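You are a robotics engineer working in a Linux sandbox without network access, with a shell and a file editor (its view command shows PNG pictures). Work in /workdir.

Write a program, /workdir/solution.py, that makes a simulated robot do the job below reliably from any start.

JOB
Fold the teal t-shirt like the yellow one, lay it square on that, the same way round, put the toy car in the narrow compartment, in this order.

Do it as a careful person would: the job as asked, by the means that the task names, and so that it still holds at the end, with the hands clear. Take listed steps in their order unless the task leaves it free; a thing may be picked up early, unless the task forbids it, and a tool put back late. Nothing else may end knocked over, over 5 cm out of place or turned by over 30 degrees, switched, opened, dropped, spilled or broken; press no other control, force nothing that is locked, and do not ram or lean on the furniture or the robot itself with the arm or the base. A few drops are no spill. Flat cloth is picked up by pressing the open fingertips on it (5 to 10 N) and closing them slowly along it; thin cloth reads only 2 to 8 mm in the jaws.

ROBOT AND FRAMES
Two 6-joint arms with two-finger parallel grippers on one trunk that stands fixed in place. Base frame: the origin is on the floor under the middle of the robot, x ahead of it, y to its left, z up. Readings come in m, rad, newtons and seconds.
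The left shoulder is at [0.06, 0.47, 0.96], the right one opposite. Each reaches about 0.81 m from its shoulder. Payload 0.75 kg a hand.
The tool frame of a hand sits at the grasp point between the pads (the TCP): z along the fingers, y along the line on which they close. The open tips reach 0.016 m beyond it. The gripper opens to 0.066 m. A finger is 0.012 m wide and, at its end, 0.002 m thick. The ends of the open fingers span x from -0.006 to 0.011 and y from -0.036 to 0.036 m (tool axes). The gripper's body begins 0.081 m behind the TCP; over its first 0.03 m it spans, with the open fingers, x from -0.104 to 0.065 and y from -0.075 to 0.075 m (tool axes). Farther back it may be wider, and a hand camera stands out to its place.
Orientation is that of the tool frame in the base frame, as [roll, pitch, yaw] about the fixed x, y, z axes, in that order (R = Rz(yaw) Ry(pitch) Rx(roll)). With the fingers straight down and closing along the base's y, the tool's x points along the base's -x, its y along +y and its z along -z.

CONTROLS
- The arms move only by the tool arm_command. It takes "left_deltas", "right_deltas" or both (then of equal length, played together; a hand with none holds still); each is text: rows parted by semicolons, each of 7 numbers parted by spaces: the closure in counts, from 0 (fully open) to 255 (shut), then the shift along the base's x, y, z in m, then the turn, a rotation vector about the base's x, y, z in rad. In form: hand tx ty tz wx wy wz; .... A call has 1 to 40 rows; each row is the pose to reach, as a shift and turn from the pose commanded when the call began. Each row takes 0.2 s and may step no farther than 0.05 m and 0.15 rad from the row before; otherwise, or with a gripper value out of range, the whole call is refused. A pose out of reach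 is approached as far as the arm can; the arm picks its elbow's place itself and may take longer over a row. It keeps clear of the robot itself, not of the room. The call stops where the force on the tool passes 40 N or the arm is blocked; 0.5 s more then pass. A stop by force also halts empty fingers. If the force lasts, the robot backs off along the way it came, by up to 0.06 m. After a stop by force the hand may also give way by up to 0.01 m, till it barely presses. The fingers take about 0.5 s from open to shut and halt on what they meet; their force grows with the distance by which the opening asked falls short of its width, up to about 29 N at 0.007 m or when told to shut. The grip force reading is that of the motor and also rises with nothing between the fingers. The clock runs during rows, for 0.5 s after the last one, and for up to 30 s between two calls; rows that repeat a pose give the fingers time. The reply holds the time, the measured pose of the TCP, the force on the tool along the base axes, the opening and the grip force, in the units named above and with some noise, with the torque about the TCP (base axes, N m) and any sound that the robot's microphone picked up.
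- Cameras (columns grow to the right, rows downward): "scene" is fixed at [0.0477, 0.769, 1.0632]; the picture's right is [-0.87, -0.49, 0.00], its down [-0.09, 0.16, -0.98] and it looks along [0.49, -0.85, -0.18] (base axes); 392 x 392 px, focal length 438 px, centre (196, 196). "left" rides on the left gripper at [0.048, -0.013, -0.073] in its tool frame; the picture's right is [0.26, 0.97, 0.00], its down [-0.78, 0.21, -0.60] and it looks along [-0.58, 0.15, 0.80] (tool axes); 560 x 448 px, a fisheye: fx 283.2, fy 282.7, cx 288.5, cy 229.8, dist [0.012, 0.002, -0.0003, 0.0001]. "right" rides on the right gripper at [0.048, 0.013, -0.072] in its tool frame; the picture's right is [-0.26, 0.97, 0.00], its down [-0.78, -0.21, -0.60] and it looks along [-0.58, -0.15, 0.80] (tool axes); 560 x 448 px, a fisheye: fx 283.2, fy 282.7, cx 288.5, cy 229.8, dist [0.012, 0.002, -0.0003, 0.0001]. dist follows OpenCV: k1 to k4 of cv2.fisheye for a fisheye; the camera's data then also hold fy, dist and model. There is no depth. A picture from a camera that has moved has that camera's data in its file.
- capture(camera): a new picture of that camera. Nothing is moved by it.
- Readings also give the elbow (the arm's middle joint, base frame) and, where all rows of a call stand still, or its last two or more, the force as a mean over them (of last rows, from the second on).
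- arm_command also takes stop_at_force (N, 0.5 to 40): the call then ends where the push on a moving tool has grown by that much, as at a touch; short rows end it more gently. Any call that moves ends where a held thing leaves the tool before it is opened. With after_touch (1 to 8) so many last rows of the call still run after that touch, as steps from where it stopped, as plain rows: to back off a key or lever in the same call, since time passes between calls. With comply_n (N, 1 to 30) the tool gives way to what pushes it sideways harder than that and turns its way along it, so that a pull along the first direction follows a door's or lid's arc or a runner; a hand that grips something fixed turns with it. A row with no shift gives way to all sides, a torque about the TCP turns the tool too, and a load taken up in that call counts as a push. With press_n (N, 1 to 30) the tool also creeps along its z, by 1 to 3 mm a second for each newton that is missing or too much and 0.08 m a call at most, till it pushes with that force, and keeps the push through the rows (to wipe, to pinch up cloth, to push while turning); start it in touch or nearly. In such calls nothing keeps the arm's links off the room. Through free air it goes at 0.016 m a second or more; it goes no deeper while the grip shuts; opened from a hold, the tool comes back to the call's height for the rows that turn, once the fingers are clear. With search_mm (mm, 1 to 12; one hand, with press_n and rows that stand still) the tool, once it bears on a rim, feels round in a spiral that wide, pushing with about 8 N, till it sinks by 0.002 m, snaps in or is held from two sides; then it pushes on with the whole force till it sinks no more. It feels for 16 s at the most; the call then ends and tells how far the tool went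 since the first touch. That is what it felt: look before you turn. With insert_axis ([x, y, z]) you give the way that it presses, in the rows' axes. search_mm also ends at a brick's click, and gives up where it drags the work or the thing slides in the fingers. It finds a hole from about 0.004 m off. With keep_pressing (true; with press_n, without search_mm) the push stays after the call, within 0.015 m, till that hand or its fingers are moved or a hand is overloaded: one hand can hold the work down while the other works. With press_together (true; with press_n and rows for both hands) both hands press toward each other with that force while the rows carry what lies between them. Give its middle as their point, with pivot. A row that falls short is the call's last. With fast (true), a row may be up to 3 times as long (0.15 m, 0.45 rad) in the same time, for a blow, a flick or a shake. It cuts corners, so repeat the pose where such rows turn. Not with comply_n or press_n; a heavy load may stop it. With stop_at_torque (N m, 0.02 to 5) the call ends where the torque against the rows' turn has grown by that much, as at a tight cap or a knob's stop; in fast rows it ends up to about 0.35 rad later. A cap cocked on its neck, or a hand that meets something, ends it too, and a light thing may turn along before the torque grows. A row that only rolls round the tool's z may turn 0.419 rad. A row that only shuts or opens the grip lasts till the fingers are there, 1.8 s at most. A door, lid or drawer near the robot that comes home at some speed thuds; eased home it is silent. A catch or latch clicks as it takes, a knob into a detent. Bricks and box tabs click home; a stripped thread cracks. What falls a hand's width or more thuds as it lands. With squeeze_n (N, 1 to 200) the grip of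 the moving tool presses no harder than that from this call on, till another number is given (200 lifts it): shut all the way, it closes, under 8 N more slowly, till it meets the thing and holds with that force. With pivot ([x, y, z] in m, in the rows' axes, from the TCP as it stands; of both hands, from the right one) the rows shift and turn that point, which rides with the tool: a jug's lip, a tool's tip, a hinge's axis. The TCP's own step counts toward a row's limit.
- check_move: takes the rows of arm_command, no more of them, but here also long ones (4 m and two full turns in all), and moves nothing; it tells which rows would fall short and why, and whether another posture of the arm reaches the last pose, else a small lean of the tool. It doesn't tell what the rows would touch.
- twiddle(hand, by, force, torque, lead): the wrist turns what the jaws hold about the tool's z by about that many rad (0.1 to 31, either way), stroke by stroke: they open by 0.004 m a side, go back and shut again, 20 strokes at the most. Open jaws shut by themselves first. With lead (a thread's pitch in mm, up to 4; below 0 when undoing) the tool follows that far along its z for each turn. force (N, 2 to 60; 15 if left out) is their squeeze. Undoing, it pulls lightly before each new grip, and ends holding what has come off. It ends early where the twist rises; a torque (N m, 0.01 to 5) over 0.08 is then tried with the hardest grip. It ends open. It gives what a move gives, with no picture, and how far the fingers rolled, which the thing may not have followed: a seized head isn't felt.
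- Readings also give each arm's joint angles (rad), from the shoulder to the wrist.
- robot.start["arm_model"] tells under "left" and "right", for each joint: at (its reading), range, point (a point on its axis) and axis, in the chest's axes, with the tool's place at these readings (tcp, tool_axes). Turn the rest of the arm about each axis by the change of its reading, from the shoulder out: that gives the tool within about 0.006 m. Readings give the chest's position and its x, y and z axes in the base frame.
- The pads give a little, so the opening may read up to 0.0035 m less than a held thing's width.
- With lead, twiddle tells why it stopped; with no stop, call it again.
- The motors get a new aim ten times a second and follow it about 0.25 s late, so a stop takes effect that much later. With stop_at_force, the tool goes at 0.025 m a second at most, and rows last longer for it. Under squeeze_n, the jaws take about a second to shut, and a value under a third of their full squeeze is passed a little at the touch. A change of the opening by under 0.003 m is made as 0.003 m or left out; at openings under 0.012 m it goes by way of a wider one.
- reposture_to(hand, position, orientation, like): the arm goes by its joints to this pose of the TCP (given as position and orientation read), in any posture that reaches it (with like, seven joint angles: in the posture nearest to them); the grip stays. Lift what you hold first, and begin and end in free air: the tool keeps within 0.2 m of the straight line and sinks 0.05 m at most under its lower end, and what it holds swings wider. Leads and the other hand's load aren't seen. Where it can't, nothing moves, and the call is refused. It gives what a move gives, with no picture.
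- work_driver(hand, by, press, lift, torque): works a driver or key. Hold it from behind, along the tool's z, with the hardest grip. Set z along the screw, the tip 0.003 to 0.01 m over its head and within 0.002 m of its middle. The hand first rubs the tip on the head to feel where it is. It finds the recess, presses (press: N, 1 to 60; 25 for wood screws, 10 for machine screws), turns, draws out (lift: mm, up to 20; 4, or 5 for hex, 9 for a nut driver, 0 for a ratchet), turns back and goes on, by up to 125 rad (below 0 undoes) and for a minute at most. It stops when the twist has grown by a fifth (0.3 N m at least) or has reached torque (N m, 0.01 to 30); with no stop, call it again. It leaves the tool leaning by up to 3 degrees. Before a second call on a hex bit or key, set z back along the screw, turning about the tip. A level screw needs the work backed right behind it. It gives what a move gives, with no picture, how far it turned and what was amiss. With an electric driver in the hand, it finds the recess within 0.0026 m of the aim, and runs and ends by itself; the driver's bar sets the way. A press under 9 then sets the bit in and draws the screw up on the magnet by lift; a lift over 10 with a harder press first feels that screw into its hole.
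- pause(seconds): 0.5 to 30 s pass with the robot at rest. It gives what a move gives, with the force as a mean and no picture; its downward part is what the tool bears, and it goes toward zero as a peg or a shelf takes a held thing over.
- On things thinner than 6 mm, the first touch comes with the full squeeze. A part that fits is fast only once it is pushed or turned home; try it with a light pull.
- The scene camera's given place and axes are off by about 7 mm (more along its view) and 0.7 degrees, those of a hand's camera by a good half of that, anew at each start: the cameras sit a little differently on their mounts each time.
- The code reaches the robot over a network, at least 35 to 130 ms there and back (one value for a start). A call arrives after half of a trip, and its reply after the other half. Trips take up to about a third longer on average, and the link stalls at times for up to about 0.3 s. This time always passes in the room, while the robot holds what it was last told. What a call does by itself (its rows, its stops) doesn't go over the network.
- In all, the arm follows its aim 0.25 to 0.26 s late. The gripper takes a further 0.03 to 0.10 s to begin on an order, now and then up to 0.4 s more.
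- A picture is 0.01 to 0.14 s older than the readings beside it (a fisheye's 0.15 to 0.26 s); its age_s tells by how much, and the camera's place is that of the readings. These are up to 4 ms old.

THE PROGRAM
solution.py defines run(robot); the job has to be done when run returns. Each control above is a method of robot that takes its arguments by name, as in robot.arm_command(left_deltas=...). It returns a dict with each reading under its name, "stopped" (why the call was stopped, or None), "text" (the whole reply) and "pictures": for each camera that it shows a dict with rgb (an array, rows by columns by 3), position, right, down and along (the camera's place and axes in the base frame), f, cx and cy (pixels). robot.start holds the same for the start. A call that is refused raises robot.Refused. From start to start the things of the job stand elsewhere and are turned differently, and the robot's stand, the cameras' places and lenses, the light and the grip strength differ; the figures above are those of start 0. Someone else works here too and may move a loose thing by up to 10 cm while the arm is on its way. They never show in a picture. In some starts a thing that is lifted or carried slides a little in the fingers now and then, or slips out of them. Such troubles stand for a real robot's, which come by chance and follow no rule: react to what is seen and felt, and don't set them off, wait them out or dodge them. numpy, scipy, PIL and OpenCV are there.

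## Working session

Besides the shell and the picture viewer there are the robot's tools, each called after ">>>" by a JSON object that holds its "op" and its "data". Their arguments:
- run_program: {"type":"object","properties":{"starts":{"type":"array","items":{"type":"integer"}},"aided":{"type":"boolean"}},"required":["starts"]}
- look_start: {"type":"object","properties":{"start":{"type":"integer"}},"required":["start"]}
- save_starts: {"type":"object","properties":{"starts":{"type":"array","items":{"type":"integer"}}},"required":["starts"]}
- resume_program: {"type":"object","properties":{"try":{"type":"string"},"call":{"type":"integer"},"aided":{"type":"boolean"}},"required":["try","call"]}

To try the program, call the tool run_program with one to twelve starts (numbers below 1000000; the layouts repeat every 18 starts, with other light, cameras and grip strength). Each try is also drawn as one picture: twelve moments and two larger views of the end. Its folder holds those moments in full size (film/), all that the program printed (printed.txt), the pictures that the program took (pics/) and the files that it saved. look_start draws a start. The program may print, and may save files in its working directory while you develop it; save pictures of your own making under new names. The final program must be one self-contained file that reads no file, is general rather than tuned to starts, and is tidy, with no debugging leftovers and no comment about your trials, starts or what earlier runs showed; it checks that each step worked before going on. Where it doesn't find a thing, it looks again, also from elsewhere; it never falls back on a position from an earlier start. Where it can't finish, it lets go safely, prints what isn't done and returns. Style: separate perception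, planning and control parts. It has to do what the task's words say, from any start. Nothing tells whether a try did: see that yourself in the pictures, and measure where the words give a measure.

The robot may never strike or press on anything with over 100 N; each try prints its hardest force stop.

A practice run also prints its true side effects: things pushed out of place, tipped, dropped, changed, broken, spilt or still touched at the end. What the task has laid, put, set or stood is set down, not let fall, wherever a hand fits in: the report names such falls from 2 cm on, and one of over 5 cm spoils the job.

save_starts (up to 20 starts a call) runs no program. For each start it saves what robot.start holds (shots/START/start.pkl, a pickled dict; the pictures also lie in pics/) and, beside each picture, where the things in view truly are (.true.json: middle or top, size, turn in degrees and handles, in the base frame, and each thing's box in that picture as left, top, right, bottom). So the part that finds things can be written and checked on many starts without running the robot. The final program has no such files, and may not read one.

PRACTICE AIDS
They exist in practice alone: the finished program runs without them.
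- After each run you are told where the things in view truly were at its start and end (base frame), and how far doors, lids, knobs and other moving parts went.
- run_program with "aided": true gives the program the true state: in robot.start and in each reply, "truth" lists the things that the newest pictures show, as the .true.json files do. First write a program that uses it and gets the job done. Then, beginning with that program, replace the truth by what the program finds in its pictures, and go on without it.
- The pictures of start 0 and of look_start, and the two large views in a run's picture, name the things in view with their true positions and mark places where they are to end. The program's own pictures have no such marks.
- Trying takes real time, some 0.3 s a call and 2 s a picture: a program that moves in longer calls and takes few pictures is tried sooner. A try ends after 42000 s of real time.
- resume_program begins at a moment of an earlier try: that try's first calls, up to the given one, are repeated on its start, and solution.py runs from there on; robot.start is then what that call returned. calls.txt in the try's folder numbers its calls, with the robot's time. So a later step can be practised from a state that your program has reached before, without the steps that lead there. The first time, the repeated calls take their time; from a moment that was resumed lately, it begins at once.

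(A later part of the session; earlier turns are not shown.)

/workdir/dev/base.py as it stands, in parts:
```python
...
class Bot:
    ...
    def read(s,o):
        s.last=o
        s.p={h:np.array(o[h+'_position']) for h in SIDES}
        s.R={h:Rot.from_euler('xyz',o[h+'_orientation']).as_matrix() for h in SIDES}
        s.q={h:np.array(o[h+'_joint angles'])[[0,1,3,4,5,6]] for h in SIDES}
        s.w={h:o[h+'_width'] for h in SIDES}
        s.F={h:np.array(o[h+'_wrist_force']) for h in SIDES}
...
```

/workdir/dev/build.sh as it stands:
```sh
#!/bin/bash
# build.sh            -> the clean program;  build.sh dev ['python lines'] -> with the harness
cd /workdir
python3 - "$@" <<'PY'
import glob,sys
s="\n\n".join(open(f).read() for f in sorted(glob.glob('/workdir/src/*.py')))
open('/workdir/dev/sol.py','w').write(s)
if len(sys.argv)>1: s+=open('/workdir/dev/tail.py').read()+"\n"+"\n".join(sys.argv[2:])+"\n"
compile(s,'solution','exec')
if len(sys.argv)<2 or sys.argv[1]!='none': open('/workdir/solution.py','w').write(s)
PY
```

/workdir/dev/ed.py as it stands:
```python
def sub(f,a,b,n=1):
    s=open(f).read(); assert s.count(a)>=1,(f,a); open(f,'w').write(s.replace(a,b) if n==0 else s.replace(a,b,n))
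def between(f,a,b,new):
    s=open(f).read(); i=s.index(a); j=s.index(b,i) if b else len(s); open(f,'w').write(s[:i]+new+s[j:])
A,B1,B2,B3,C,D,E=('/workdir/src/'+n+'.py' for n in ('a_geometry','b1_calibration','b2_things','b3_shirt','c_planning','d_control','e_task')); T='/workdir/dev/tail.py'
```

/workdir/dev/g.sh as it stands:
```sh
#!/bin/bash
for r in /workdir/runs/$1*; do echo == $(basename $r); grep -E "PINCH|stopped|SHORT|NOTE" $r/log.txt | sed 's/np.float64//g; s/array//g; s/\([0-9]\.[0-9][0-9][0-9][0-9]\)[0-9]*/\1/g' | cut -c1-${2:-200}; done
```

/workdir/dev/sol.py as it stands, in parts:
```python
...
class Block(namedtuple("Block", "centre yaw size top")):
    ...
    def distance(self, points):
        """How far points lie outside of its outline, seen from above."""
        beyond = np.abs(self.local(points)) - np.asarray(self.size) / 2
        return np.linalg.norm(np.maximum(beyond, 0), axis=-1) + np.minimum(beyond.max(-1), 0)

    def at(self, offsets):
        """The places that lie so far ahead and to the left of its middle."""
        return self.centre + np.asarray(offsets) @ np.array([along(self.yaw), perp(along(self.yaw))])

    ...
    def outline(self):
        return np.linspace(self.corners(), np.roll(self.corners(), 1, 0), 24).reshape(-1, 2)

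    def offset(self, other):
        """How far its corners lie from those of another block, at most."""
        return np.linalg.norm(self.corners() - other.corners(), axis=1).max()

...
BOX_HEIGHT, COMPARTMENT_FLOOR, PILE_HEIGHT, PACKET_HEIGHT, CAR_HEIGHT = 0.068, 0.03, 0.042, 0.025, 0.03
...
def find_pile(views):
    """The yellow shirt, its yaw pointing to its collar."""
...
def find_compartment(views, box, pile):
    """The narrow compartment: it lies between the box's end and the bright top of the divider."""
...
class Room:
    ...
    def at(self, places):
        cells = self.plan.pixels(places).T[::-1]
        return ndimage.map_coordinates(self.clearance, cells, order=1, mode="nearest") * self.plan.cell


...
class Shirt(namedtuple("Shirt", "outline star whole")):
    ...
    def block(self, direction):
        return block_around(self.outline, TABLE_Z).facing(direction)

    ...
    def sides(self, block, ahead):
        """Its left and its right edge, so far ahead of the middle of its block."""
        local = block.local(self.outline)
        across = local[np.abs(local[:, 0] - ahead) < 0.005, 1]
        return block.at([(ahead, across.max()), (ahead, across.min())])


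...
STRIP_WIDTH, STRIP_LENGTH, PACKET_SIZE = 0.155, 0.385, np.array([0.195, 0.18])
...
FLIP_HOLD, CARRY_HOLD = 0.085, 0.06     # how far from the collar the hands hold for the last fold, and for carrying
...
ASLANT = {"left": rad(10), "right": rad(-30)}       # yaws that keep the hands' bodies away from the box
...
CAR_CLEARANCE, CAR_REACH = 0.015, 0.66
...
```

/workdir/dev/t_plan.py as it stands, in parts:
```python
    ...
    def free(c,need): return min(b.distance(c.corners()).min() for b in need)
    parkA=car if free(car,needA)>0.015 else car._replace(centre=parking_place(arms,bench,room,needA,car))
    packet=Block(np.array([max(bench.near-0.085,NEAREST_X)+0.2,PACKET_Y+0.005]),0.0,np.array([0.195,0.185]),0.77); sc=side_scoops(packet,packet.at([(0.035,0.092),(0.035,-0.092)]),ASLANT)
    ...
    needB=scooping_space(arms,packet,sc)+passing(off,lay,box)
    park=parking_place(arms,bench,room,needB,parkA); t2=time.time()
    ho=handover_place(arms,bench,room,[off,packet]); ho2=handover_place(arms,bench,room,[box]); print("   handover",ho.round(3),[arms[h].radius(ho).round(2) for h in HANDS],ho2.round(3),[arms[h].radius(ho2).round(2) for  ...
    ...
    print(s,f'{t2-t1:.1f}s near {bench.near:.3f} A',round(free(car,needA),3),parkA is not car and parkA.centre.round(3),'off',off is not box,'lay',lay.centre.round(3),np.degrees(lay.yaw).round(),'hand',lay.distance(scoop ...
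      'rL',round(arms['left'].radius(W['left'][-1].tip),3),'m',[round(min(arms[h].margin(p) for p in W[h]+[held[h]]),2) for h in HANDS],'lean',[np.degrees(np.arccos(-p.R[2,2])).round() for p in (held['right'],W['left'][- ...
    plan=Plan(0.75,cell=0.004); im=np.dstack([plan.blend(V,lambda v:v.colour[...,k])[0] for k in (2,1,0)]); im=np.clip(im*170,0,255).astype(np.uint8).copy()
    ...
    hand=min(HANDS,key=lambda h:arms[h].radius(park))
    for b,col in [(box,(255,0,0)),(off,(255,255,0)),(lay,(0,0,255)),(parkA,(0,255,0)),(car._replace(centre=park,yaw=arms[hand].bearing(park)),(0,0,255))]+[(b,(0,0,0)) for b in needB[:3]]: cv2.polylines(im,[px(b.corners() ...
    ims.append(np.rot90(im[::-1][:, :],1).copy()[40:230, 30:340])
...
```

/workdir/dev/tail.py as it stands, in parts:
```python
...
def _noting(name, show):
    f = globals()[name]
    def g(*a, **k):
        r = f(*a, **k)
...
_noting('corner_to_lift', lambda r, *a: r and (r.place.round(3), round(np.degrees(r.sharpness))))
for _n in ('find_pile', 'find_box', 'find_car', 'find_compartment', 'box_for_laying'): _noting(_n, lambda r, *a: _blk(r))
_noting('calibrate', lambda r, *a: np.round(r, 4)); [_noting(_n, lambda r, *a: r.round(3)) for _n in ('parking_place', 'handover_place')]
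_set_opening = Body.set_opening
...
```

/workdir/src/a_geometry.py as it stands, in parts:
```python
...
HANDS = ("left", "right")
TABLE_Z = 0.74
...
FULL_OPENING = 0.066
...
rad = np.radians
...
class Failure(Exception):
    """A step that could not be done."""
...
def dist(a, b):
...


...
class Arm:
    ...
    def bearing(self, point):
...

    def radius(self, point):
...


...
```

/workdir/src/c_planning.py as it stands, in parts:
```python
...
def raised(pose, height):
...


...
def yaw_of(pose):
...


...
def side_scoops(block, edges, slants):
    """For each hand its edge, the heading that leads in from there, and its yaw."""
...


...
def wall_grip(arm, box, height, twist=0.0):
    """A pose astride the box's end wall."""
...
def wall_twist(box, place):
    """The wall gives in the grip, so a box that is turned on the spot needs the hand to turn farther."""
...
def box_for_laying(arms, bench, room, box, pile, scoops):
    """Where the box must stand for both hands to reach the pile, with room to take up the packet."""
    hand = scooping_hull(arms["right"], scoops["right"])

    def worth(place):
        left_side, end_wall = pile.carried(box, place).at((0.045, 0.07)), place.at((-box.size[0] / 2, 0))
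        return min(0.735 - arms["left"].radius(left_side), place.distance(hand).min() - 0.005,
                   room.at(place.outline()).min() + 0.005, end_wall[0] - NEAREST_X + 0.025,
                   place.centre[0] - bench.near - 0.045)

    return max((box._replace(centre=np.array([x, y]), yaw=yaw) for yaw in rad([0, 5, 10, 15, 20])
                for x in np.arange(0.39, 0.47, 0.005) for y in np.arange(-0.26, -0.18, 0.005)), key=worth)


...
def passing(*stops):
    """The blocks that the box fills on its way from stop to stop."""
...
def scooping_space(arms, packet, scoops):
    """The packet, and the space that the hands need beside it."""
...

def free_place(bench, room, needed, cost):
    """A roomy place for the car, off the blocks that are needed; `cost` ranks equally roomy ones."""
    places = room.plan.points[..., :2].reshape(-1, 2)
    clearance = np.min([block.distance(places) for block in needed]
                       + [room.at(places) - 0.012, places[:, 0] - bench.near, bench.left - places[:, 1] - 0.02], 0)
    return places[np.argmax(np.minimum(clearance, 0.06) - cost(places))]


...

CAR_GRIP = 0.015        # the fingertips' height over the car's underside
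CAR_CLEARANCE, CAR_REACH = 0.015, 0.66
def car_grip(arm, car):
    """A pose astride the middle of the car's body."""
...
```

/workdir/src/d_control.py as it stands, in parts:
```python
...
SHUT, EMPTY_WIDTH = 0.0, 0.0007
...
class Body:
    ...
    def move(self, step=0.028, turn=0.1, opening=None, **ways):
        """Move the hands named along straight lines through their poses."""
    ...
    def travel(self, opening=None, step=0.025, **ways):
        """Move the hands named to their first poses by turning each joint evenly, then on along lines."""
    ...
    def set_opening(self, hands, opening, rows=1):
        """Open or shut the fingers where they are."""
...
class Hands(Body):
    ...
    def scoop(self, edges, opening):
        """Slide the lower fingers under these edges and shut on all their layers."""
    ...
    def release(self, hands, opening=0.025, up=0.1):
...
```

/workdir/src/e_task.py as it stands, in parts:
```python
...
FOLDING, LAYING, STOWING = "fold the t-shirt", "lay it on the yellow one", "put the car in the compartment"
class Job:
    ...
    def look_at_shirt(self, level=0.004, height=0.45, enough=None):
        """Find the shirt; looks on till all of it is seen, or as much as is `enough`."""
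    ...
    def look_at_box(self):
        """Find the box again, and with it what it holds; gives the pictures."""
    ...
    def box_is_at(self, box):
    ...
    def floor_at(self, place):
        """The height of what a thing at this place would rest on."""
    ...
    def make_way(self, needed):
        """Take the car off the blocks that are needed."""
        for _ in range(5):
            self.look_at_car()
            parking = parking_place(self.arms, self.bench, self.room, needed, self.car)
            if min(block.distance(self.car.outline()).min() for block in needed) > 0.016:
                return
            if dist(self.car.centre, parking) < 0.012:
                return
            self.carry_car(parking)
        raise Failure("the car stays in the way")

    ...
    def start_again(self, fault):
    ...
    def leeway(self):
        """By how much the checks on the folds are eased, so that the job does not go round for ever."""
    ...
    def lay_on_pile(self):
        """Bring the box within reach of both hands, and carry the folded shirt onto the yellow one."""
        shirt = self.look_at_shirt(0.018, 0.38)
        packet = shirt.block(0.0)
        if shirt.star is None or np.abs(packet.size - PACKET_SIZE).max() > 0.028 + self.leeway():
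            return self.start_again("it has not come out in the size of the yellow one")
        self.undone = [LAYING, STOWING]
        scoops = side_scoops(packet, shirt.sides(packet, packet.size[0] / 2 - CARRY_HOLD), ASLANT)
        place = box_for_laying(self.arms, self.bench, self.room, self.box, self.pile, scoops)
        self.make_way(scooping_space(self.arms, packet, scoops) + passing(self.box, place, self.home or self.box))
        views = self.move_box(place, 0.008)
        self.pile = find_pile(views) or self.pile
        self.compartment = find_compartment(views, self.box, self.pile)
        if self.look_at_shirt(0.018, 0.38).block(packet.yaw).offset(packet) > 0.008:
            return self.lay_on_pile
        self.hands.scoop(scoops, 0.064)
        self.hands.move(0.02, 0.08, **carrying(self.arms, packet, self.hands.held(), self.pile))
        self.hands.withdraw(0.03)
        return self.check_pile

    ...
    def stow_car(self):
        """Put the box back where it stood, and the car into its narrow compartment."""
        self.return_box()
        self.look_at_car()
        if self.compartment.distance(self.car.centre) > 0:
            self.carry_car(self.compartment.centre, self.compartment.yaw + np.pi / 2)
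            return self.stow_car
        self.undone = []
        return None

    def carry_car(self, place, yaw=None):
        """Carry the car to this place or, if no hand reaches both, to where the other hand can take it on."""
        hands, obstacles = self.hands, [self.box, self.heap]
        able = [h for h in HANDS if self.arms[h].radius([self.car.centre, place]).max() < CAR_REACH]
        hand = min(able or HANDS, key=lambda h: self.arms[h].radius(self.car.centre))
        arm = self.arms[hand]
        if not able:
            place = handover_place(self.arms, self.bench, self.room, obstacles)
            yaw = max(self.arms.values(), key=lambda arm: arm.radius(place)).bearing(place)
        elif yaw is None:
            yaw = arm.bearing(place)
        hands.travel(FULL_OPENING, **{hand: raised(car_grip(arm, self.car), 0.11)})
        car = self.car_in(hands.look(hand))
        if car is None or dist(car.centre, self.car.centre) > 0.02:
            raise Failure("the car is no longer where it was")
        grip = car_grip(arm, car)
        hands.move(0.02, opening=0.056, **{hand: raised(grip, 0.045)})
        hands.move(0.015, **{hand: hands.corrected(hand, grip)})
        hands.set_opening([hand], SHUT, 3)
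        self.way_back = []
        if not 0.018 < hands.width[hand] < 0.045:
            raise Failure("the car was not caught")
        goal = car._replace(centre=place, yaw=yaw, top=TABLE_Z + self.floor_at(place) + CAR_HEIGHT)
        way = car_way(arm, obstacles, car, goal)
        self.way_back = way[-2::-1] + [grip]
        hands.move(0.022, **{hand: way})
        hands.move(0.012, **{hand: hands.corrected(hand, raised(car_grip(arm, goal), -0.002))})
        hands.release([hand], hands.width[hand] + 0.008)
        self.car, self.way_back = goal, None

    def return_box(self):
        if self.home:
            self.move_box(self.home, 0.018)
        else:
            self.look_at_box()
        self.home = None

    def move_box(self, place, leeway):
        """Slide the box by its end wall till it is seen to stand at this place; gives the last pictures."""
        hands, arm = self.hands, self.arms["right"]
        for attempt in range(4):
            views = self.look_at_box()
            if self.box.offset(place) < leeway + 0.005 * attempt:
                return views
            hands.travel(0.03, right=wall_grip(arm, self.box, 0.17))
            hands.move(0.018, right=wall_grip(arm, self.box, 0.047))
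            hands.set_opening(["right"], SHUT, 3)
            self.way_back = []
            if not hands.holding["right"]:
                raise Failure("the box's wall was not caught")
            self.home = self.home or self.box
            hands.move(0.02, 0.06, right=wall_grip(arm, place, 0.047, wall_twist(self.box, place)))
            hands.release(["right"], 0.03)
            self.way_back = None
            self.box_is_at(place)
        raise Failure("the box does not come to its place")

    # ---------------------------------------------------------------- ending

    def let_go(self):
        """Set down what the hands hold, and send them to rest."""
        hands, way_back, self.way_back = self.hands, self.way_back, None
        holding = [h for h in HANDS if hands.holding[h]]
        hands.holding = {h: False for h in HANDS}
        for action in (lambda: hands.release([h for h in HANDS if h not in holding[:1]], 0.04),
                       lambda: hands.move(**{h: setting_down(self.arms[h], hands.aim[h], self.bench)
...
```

```bash
cd /workdir/dev; python3 - <<'E'
from ed import *
between(C,'def free_place','CAR_GRIP = ','''def free_place(bench, room, needed, car, cost):
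    """The car at a roomy place off the blocks that are needed; `cost` ranks equally roomy places."""
    def clearance(places):
        return np.min([block.distance(places) for block in needed]
                      + [room.at(places) - 0.012, places[:, 0] - bench.near, bench.left - places[:, 1] - 0.02], 0)

    places = room.plan.points[..., :2].reshape(-1, 2)
    place = places[np.argmax(np.minimum(clearance(places), 0.06) - cost(places))]
    return max((car._replace(centre=place, yaw=yaw) for yaw in rad([90, 120, 60, 30, 150, 0])),
               key=lambda parked: min(clearance(parked.outline()).min(), 0.03))


def parking_place(arms, bench, room, needed, car):
    """Where the car can wait: near it and, if may be, within the right hand's reach."""
    def cost(places):
        left, right = (np.abs(arms[h].radius(places) - 0.39) < 0.17 for h in HANDS)
        return 0.02 * np.linalg.norm(places - car.centre, axis=1) + np.where(right, 0, np.where(left, 0.015, 1))

    return free_place(bench, room, needed, car, cost)


def handover_place(arms, bench, room, needed, car):
    """Where one hand can leave the car for the other; only the left one may have to lean there."""
    left, right = (arms[h].radius for h in HANDS)
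    car = free_place(bench, room, needed, car, lambda places: 0.4 * np.maximum(left(places) - 0.05, right(places)))
    return car._replace(yaw=arms["left"].bearing(car.centre))


''')
sub(C,'''    return max((box._replace(centre=np.array([x, y]), yaw=yaw) for yaw in rad([0, 5, 10, 15, 20])
                for x in np.arange(0.39, 0.47, 0.005) for y in np.arange(-0.26, -0.18, 0.005)), key=worth)
''','''    best = max((box._replace(centre=np.array([x, y]), yaw=yaw) for yaw in rad([5, 10, 15, 20])
                for x in np.arange(0.39, 0.47, 0.005) for y in np.arange(-0.26, -0.18, 0.005)), key=worth)
    return box if worth(box) > min(worth(best) - 0.01, 0.0) else best
''')
sub(E,'''            if dist(self.car.centre, parking) < 0.012:
                return
            self.carry_car(parking)
''','''            if dist(self.car.centre, parking.centre) < 0.012:
                return
            self.carry_car(parking)
''')
between(E,'    def carry_car','''        hands.travel(FULL_OPENING, **{hand: raised(car_grip''','''    def carry_car(self, goal):
        """Carry the car to its goal or, if no hand reaches both, to where the other hand can take it on."""
        hands, obstacles = self.hands, [self.box, self.heap]
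        able = [h for h in HANDS if self.arms[h].radius([self.car.centre, goal.centre]).max() < CAR_REACH]
        hand = min(able or HANDS, key=lambda h: self.arms[h].radius(self.car.centre))
        arm = self.arms[hand]
        goal = goal if able else handover_place(self.arms, self.bench, self.room, obstacles, self.car)
        goal = goal._replace(top=TABLE_Z + self.floor_at(goal.centre) + CAR_HEIGHT)
''')
sub(E,'''        goal = car._replace(centre=place, yaw=yaw, top=TABLE_Z + self.floor_at(place) + CAR_HEIGHT)
''','')
sub(E,"self.carry_car(self.compartment.centre, self.compartment.yaw + np.pi / 2)","self.carry_car(self.car._replace(centre=self.compartment.centre, yaw=self.compartment.yaw + np.pi / 2))")
between(E,'''        shirt = self.look_at_shirt(0.018, 0.38)
        packet''','''        self.hands.scoop(scoops''','''        views = self.look_at_box()
        self.pile = find_pile(views) or self.pile
        self.compartment = find_compartment(views, self.box, self.pile)
        shirt = self.look_at_shirt(0.018, 0.38)
        packet = shirt.block(0.0)
        if shirt.star is None or np.abs(packet.size - PACKET_SIZE).max() > 0.028 + self.leeway():
            return self.start_again("it has not come out in the size of the yellow one")
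        self.undone = [LAYING, STOWING]
        scoops = side_scoops(packet, shirt.sides(packet, packet.size[0] / 2 - CARRY_HOLD), ASLANT)
        place = box_for_laying(self.arms, self.bench, self.room, self.box, self.pile, scoops)
        if place is not self.box:
            self.make_way(scooping_space(self.arms, packet, scoops) + passing(self.box, place, self.home or self.box))
            self.slide_box(place)
            return self.lay_on_pile
''')
between(E,'    def return_box','    # ---------------------------------------------------------------- ending','''    def return_box(self):
        self.move_box(self.home or self.box, 0.018)
        self.home = None

    def move_box(self, place, leeway):
        """Slide the box till it is seen to stand at this place."""
        for attempt in range(4):
            self.look_at_box()
            if self.box.offset(place) < leeway + 0.005 * attempt:
                return
            self.slide_box(place)
        raise Failure("the box does not come to its place")

    def slide_box(self, place):
        """Take the box by its end wall and slide it."""
        hands, arm = self.hands, self.arms["right"]
        hands.travel(0.03, right=wall_grip(arm, self.box, 0.17))
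        hands.move(0.018, right=wall_grip(arm, self.box, 0.047))
        hands.set_opening(["right"], SHUT, 3)
        self.way_back = []
        if not hands.holding["right"]:
            raise Failure("the box's wall was not caught")
        self.home = self.home or self.box
        hands.move(0.02, 0.06, right=wall_grip(arm, place, 0.047, wall_twist(self.box, place)))
        hands.release(["right"], 0.03)
        self.way_back = None
        self.box_is_at(place)

''')
sub(T,"[_noting(_n, lambda r, *a: r.round(3)) for _n in ('parking_place', 'handover_place')]","")
sub(T,"'box_for_laying'):","'box_for_laying', 'parking_place', 'handover_place'):")
s=open('t_plan.py').read()
s=s.replace("car._replace(centre=parking_place(arms,bench,room,needA,car))","parking_place(arms,bench,room,needA,car)").replace("park=parking_place(arms,bench,room,needB,parkA);","parked=parking_place(arms,bench,room,needB,parkA); park=parked.centre;")
s=s.replace("car._replace(centre=park,yaw=arms[hand].bearing(park))","parked").replace("room.at(park[None]).round(3))","room.at(park[None]).round(3),np.degrees(parked.yaw).round(),round(free(parked,needB),3),np.degrees(yaw_of(car_grip(arms['right'],parked))).round())")
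s='\n'.join(l for l in s.split('\n') if 'handover' not in l)
open('t_plan.py','w').write(s)
E
./build.sh none;  python3 t_plan.py | sed 's/np.float64//g; s/lean.*B/B/'; sed -n '/def spread/,/def take_hang/p' ../src/e_task.py
```

```text
0 0.7s near 0.335 A 0.053 False off False lay [ 0.405 -0.225] 15.0 hand 0.016 room 0.108 0.048 rL 0.72 m [0.14, 0.17] B -0.096 [ 0.383 -0.016] 0.046 [0.387] 90.0 0.016 90.0
1 0.7s near 0.334 A 0.105 False off False lay [ 0.405 -0.225] 15.0 hand 0.019 room 0.11 0.037 rL 0.718 m [0.16, 0.17] B -0.013 [ 0.454 -0.436] 0.044 [0.057] 0.0 0.005 -0.0
2 0.7s near 0.284 A 0.018 False off False lay [ 0.4   -0.225] 15.0 hand 0.014 room 0.059 0.032 rL 0.722 m [0.13, 0.17] B -0.078 [ 0.356 -0.06 ] 0.06 [0.364] 0.0 0.026 -0.0
3 0.7s near 0.236 A 0.025 False off False lay [ 0.395 -0.24 ] 20.0 hand 0.017 room 0.077 0.043 rL 0.723 m [0.13, 0.17] B -0.099 [ 0.34 -0.08] 0.061 [0.368] 30.0 0.034 30.0
4 0.7s near 0.335 A 0.037 False off False lay [ 0.405 -0.225] 15.0 hand 0.017 room 0.108 0.083 rL 0.721 m [0.14, 0.17] B -0.057 [ 0.495 -0.428] 0.055 [0.067] 0.0 0.029 -0.0
5 0.7s near 0.235 A 0.04 False off True lay [ 0.4  -0.22] 15.0 hand 0.011 room 0.013 0.012 rL 0.725 m [0.1, 0.17] B -0.075 [0.295 0.024] 0.062 [0.392] 120.0 0.03 120.0
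6 0.7s near 0.232 A 0.058 False off False lay [ 0.4   -0.235] 20.0 hand 0.015 room 0.17 0.049 rL 0.721 m [0.14, 0.17] B -0.051 [ 0.292 -0.46 ] 0.062 [0.108] 120.0 0.023 -60.0
7 0.7s near 0.281 A 0.077 False off False lay [ 0.405 -0.235] 20.0 hand 0.017 room 0.136 0.042 rL 0.721 m [0.15, 0.17] B -0.098 [ 0.341 -0.08 ] 0.06 [0.383] 0.0 0.028 -0.0
8 0.7s near 0.335 A 0.074 False off True lay [ 0.4   -0.215] 10.0 hand 0.014 room 0.129 0.053 rL 0.723 m [0.12, 0.17] B -0.096 [ 0.439 -0.404] 0.06 [0.075] 0.0 0.039 -0.0
9 0.7s near 0.284 A 0.069 False off False lay [ 0.405 -0.225] 15.0 hand 0.016 room 0.158 0.058 rL 0.721 m [0.13, 0.17] B -0.043 [ 0.348 -0.452] 0.061 [0.072] 0.0 0.035 -0.0
10 0.7s near 0.334 A 0.057 False off True lay [ 0.4   -0.225] 15.0 hand 0.014 room 0.015 0.007 rL 0.724 m [0.12, 0.17] B -0.076 [ 0.382 -0.016] 0.046 [0.36] 90.0 0.016 90.0
11 0.6s near 0.383 A 0.085 False off False lay [ 0.435 -0.215] 20.0 hand 0.011 room 0.155 0.045 rL 0.728 m [0.11, 0.1] B -0.031 [ 0.443 -0.428] 0.062 [0.092] 90.0 0.025 90.0
12 0.7s near 0.230 A 0.151 False off True lay [ 0.395 -0.235] 20.0 hand 0.014 room 0.085 0.066 rL 0.722 m [0.14, 0.17] B -0.059 [ 0.51  -0.412] 0.064 [0.073] 0.0 0.039 -0.0
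13 0.7s near 0.332 A 0.057 False off True lay [ 0.395 -0.235] 20.0 hand 0.016 room 0.092 0.0 rL 0.72 m [0.15, 0.17] B -0.103 [ 0.476 -0.416] 0.06 [0.08] 0.0 0.036 -0.0
14 0.7s near 0.229 A 0.073 False off False lay [ 0.4   -0.215] 10.0 hand 0.017 room 0.134 0.04 rL 0.719 m [0.12, 0.17] B -0.03 [ 0.353 -0.424] 0.06 [0.071] 0.0 0.033 -0.0
15 0.7s near 0.237 A 0.034 False off True lay [ 0.4   -0.225] 15.0 hand 0.015 room 0.104 0.042 rL 0.723 m [0.12, 0.17] B -0.061 [ 0.321 -0.072] 0.06 [0.382] 30.0 0.031 30.0
16 0.7s near 0.233 A -0.054 [ 0.289 -0.308] off True lay [ 0.4   -0.225] 15.0 hand 0.017 room 0.009 0.009 rL 0.719 m [0.15, 0.17] B -0.045 [0.293 0.064] 0.062 [0.385] 90.0 0.025 90.0
17 0.7s near 0.279 A 0.048 False off False lay [ 0.405 -0.225] 15.0 hand 0.016 room 0.17 0.059 rL 0.72 m [0.14, 0.17] B -0.06 [ 0.339 -0.472] 0.06 [0.148] 120.0 0.023 -60.0
    def spread(self):
        """Lift the shirt by a sleeve, take its lowest corner, and lay it out with one side folded over."""
        hands, left = self.hands, self.arms["left"]
        self.undone = [FOLDING, LAYING, STOWING]
        shirt = self.look_at_shirt()
        if self.box.distance(shirt.outline).min() < 0 or self.shirt_place[1] < self.bench.right:
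            return self.fetch
        aside = box_off_the_bench(self.bench, self.home or self.box)
        if self.box.offset(aside) > 0.03 or folding_space(self.bench).distance(self.car.outline()).min() < 0:
            self.make_way([folding_space(self.bench), *passing(self.box, aside)])
            self.move_box(aside, 0.015)
            shirt = self.look_at_shirt()
        corner = corner_to_lift(left, shirt, self.bench, self.failed_liftings // 2)
        self.failed_liftings += 1
        if corner is None:
            return self.fetch
        hands.travel(FULL_OPENING, right=round_the_hanging_end(self.arms["right"], self.bench)[0])
        hands.pinch(lambda extra: {"left": corner_pinch(left, corner, 0.012 + extra)}, 0.03)
        self.shirt_place = np.array([self.bench.near + 0.15, self.bench.right + 0.2])
        hands.move(0.04, left=hoisting(left, hands.aim["left"], self.bench))
        span = self.take_hanging_end()
        self.failed_liftings = 0
        hands.move(**diagonal_lay(self.arms, self.bench, span))
        hands.release(["left"], 0.03)
        self.lay_out()
        return self.fold_side

    def take_hanging_end(self):
```

```bash
cd /workdir; ls; wc -l src/*.py; cat dev/build.sh; cat dev/tail.py
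```

```text
cal
dev
pics
runs
shots
solution.py
src
start0
  207 src/a_geometry.py
  195 src/b1_calibration.py
  225 src/b2_things.py
  148 src/b3_shirt.py
  393 src/c_planning.py
  247 src/d_control.py
  381 src/e_task.py
 1796 total
#!/bin/bash
# build.sh            -> the clean program;  build.sh dev ['python lines'] -> with the harness
cd /workdir
python3 - "$@" <<'PY'
import glob,sys
s="\n\n".join(open(f).read() for f in sorted(glob.glob('/workdir/src/*.py')))
open('/workdir/dev/sol.py','w').write(s)
if len(sys.argv)>1: s+=open('/workdir/dev/tail.py').read()+"\n"+"\n".join(sys.argv[2:])+"\n"
compile(s,'solution','exec')
if len(sys.argv)<2 or sys.argv[1]!='none': open('/workdir/solution.py','w').write(s)
PY


# ===================================================================== DEV HARNESS (not part of the final program)
import os, glob, pickle, time, sys, traceback
np.set_printoptions(suppress=True, linewidth=200, precision=4)
_T0 = time.time(); _SHOTS = []; _SNAPS = []; _JOB = [None]
OPTS = dict(scene=False, stop=None, first=None)
def log(*a):
    with open('log.txt', 'a') as f: print(*a, file=f)
def note(*a): log('NOTE', *a)
_print = print
def print(*a, **k):
    _print(*a, **k)
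    if not k: log('NOTE PRINT', *a)
def freeze(x):
    if isinstance(x, tuple) and hasattr(x, '_fields'): return ('NT', type(x).__name__, [freeze(v) for v in x])
    if isinstance(x, (Room, Plan)): return ('OB', type(x).__name__, freeze(vars(x)))
    if isinstance(x, dict): return {k: freeze(v) for k, v in x.items()}
    if isinstance(x, list): return [freeze(v) for v in x]
    return x
def thaw(x):
    if isinstance(x, tuple) and len(x) == 3 and isinstance(x[0], str) and x[0] == 'NT': return globals()[x[1]](*[thaw(v) for v in x[2]])
    if isinstance(x, tuple) and len(x) == 3 and isinstance(x[0], str) and x[0] == 'OB':
        o = object.__new__(globals()[x[1]]); vars(o).update(thaw(x[2])); return o
    if isinstance(x, dict): return {k: thaw(v) for k, v in x.items()}
    if isinstance(x, list): return [thaw(v) for v in x]
    return x
class Proxy:
    def __init__(s, robot):
        s.r = robot; s.Refused = robot.Refused; s.start = dict(robot.start); s.n = 0; s.t = s.start['time_s']
        if 'arm_model' not in s.start:
            first = pickle.load(open('/workdir/shots/0/start.pkl', 'rb'))
            s.start['arm_model'] = first['arm_model']; s.start.setdefault('chest position', first['chest position'])
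    def shot(s, camera, o):
        b = _JOB[0].hands
        _SHOTS.append(dict(side=camera, pic=o['pictures'][camera], truth=o.get('truth'), read={k: tuple(v) for k, v in b.read.items()}, w=dict(b.width),
                           errors=b.arms[camera].errors.copy() if camera in HANDS else None, t=s.t))
        T = [t for t in o.get('truth') or [] if t['name'].startswith('teal')]
        log(f'  shot {len(_SHOTS)-1} {camera}', *([T[0].get(k) for k in ('own_corners', 'neck', 'top_z')] if T else []))
    def scene(s):
        s.n += 1; s.shot('scene', s.r.capture(camera='scene'))
    def __getattr__(s, name):
        def call(**k):
            o = getattr(s.r, name)(**k); s.n += 1; s.t = o.get('time_s', s.t); s.last = o
            if name == 'capture': s.shot(k['camera'], o)
            return o
        return call
def _flush(): pickle.dump(_SHOTS, open('log.pkl', 'wb'))
_play = Body.play
def _logged_play(b, paths, openings=None):
    try: _play(b, paths, openings)
    finally:
        o = getattr(b.robot, 'last', None)
        for h in paths if o and 'text' in o else ():
            P = b.pose(h)
            log(f"  #{b.robot.n} t={b.robot.t:.1f} ({time.time()-_T0:.0f}s) {sys._getframe(2).f_code.co_name.replace("_filmed_move","move")} {h} tip={P.tip.round(4)} e={((P.tip-b.aim[h].tip)*1000).round(1)} eR={np.degrees(rotvec(P.R@b.aim[h].R.T)).round(1)} w={b.width[h]} m={min(b.arms[h].margin(p) for p in paths[h]):.2f} F={o.get(h+'_wrist_force')}")
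Body.play = _logged_play
_early = early_end
def early_end(reply):
    r = _early(reply)
    if r: note('STOP', reply['time_s'], r[:160])
    return r
def _noting(name, show):
    f = globals()[name]
    def g(*a, **k):
        r = f(*a, **k)
        try: note(name, show(r, *a))
        except Exception as e: note(name, 'show failed', e)
        return r
    globals()[name] = g
def _blk(b): return b and f'c={b.centre.round(3)} yaw={np.degrees(b.yaw):.0f} size={np.round(b.size,3)}'
_noting('find_shirt', lambda r, v, *a: r and f'n={len(v)} shot={len(_SHOTS)-1} {_blk(r.block(0.0))} fill={r.fill():.2f} star={r.star} whole={r.whole}')
_noting('fit_pattern', lambda r, *a: f'{r.origin.round(3)} {np.degrees(r.angle):.0f} fit={r.fit:.2f}')
_noting('folded_edge', lambda r, *a: (r * 1000).round().astype(int))
_noting('hanging_ends', lambda r, v, h: (np.round(r, 3).tolist(), h.round(3)))
_noting('corner_to_lift', lambda r, *a: r and (r.place.round(3), round(np.degrees(r.sharpness))))
for _n in ('find_pile', 'find_box', 'find_car', 'find_compartment', 'box_for_laying', 'parking_place', 'handover_place'): _noting(_n, lambda r, *a: _blk(r))
_noting('calibrate', lambda r, *a: np.round(r, 4)); 
_set_opening = Body.set_opening
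def _logged_set(b, hands, opening, rows=1):
    _set_opening(b, hands, opening, rows)
    if opening == SHUT: note('SHUT', {h: (b.width[h], b.pose(h).tip.round(3).tolist()) for h in hands})
Body.set_opening = _logged_set
_scoop = Hands.scoop
def _logged_scoop(b, *a, **k):
    try: return _scoop(b, *a, **k)
    finally: note('SCOOP', {h: (b.width[h], b.pose(h).tip.round(3).tolist()) for h in HANDS})
Hands.scoop = _logged_scoop
class Halt(Exception): pass
def _staged(name):
    f = getattr(Job, name)
    def g(job):
        b = job.hands; _flush()
        state = dict(step=name, t=b.robot.t, job=freeze({k: v for k, v in vars(job).items() if k not in ('robot', 'hands', 'arms')}),
                     hands=freeze({k: v for k, v in vars(b).items() if k not in ('robot', 'arms')}), errors={h: b.arms[h].errors for h in HANDS},
                     model=b.robot.start['arm_model'], chest=b.robot.start['chest position'])
        _SNAPS.append(state); pickle.dump(_SNAPS, open('snaps.pkl', 'wb'))
        note(f'STEP {name} after call {b.robot.n} t={b.robot.t:.1f} real={time.time()-_T0:.0f}')
        if OPTS['stop'] and OPTS['stop'](name, [s['step'] for s in _SNAPS]): raise Halt()
        return f(job)
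    g.__name__ = name; setattr(Job, name, g)
STEPS = [n for n in ('survey', 'spread', 'fetch', 'fold_side', 'fold_across', 'lay_on_pile', 'check_pile', 'stow_car', 'tidy_up') if hasattr(Job, n)]
def run(robot):
    for n in STEPS: _staged(n)
    robot = Proxy(robot); s = os.getcwd().split('start')[-1]; snap = None
    if robot.t > 0:
        for f in sorted(glob.glob(f'/workdir/runs/*_start{s}/snaps.pkl'))[::-1]:
            for x in pickle.load(open(f, 'rb')):
                if snap is None and abs(x['t'] - robot.t) < 0.6 and all(dist(x['hands']['read'][h][2][0], robot.start[h + '_position']) < 0.02 for h in HANDS):
                    snap = x; note('resumed from', f, x['step'], x['t']); robot.start['arm_model'] = x['model']; robot.start['chest position'] = x['chest']
    job = _JOB[0] = Job(robot); step = 'survey'
    if snap:
        vars(job).update(thaw(snap['job'])); vars(job.hands).update(thaw(snap['hands'])); step = snap['step']
        for h in HANDS: job.arms[h].errors = snap['errors'][h]
    try:
        step = OPTS['first'] or step
        if step != 'tidy_up': job.work(getattr(job, step))
        job.work(job.tidy_up, 4)
        print('undone', job.undone)
    except Halt: print('halted')
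    except Exception: print(traceback.format_exc()[-1500:])
    finally: _flush()
_move = Body.move
def _filmed_move(b, step=0.028, turn=0.1, opening=None, **ways):
    caller = sys._getframe(1).f_code.co_name
    cuts = OPTS['scene'] and len(ways) == 2 and OPTS['scene'].get(caller)
    if not cuts: return _move(b, step, turn, opening, **ways)
    for lo, hi in zip([0] + cuts, cuts + [99]):
        _move(b, step, turn, opening, **{h: w[lo:hi] for h, w in ways.items()}); b.robot.scene()
Body.move = _filmed_move
```

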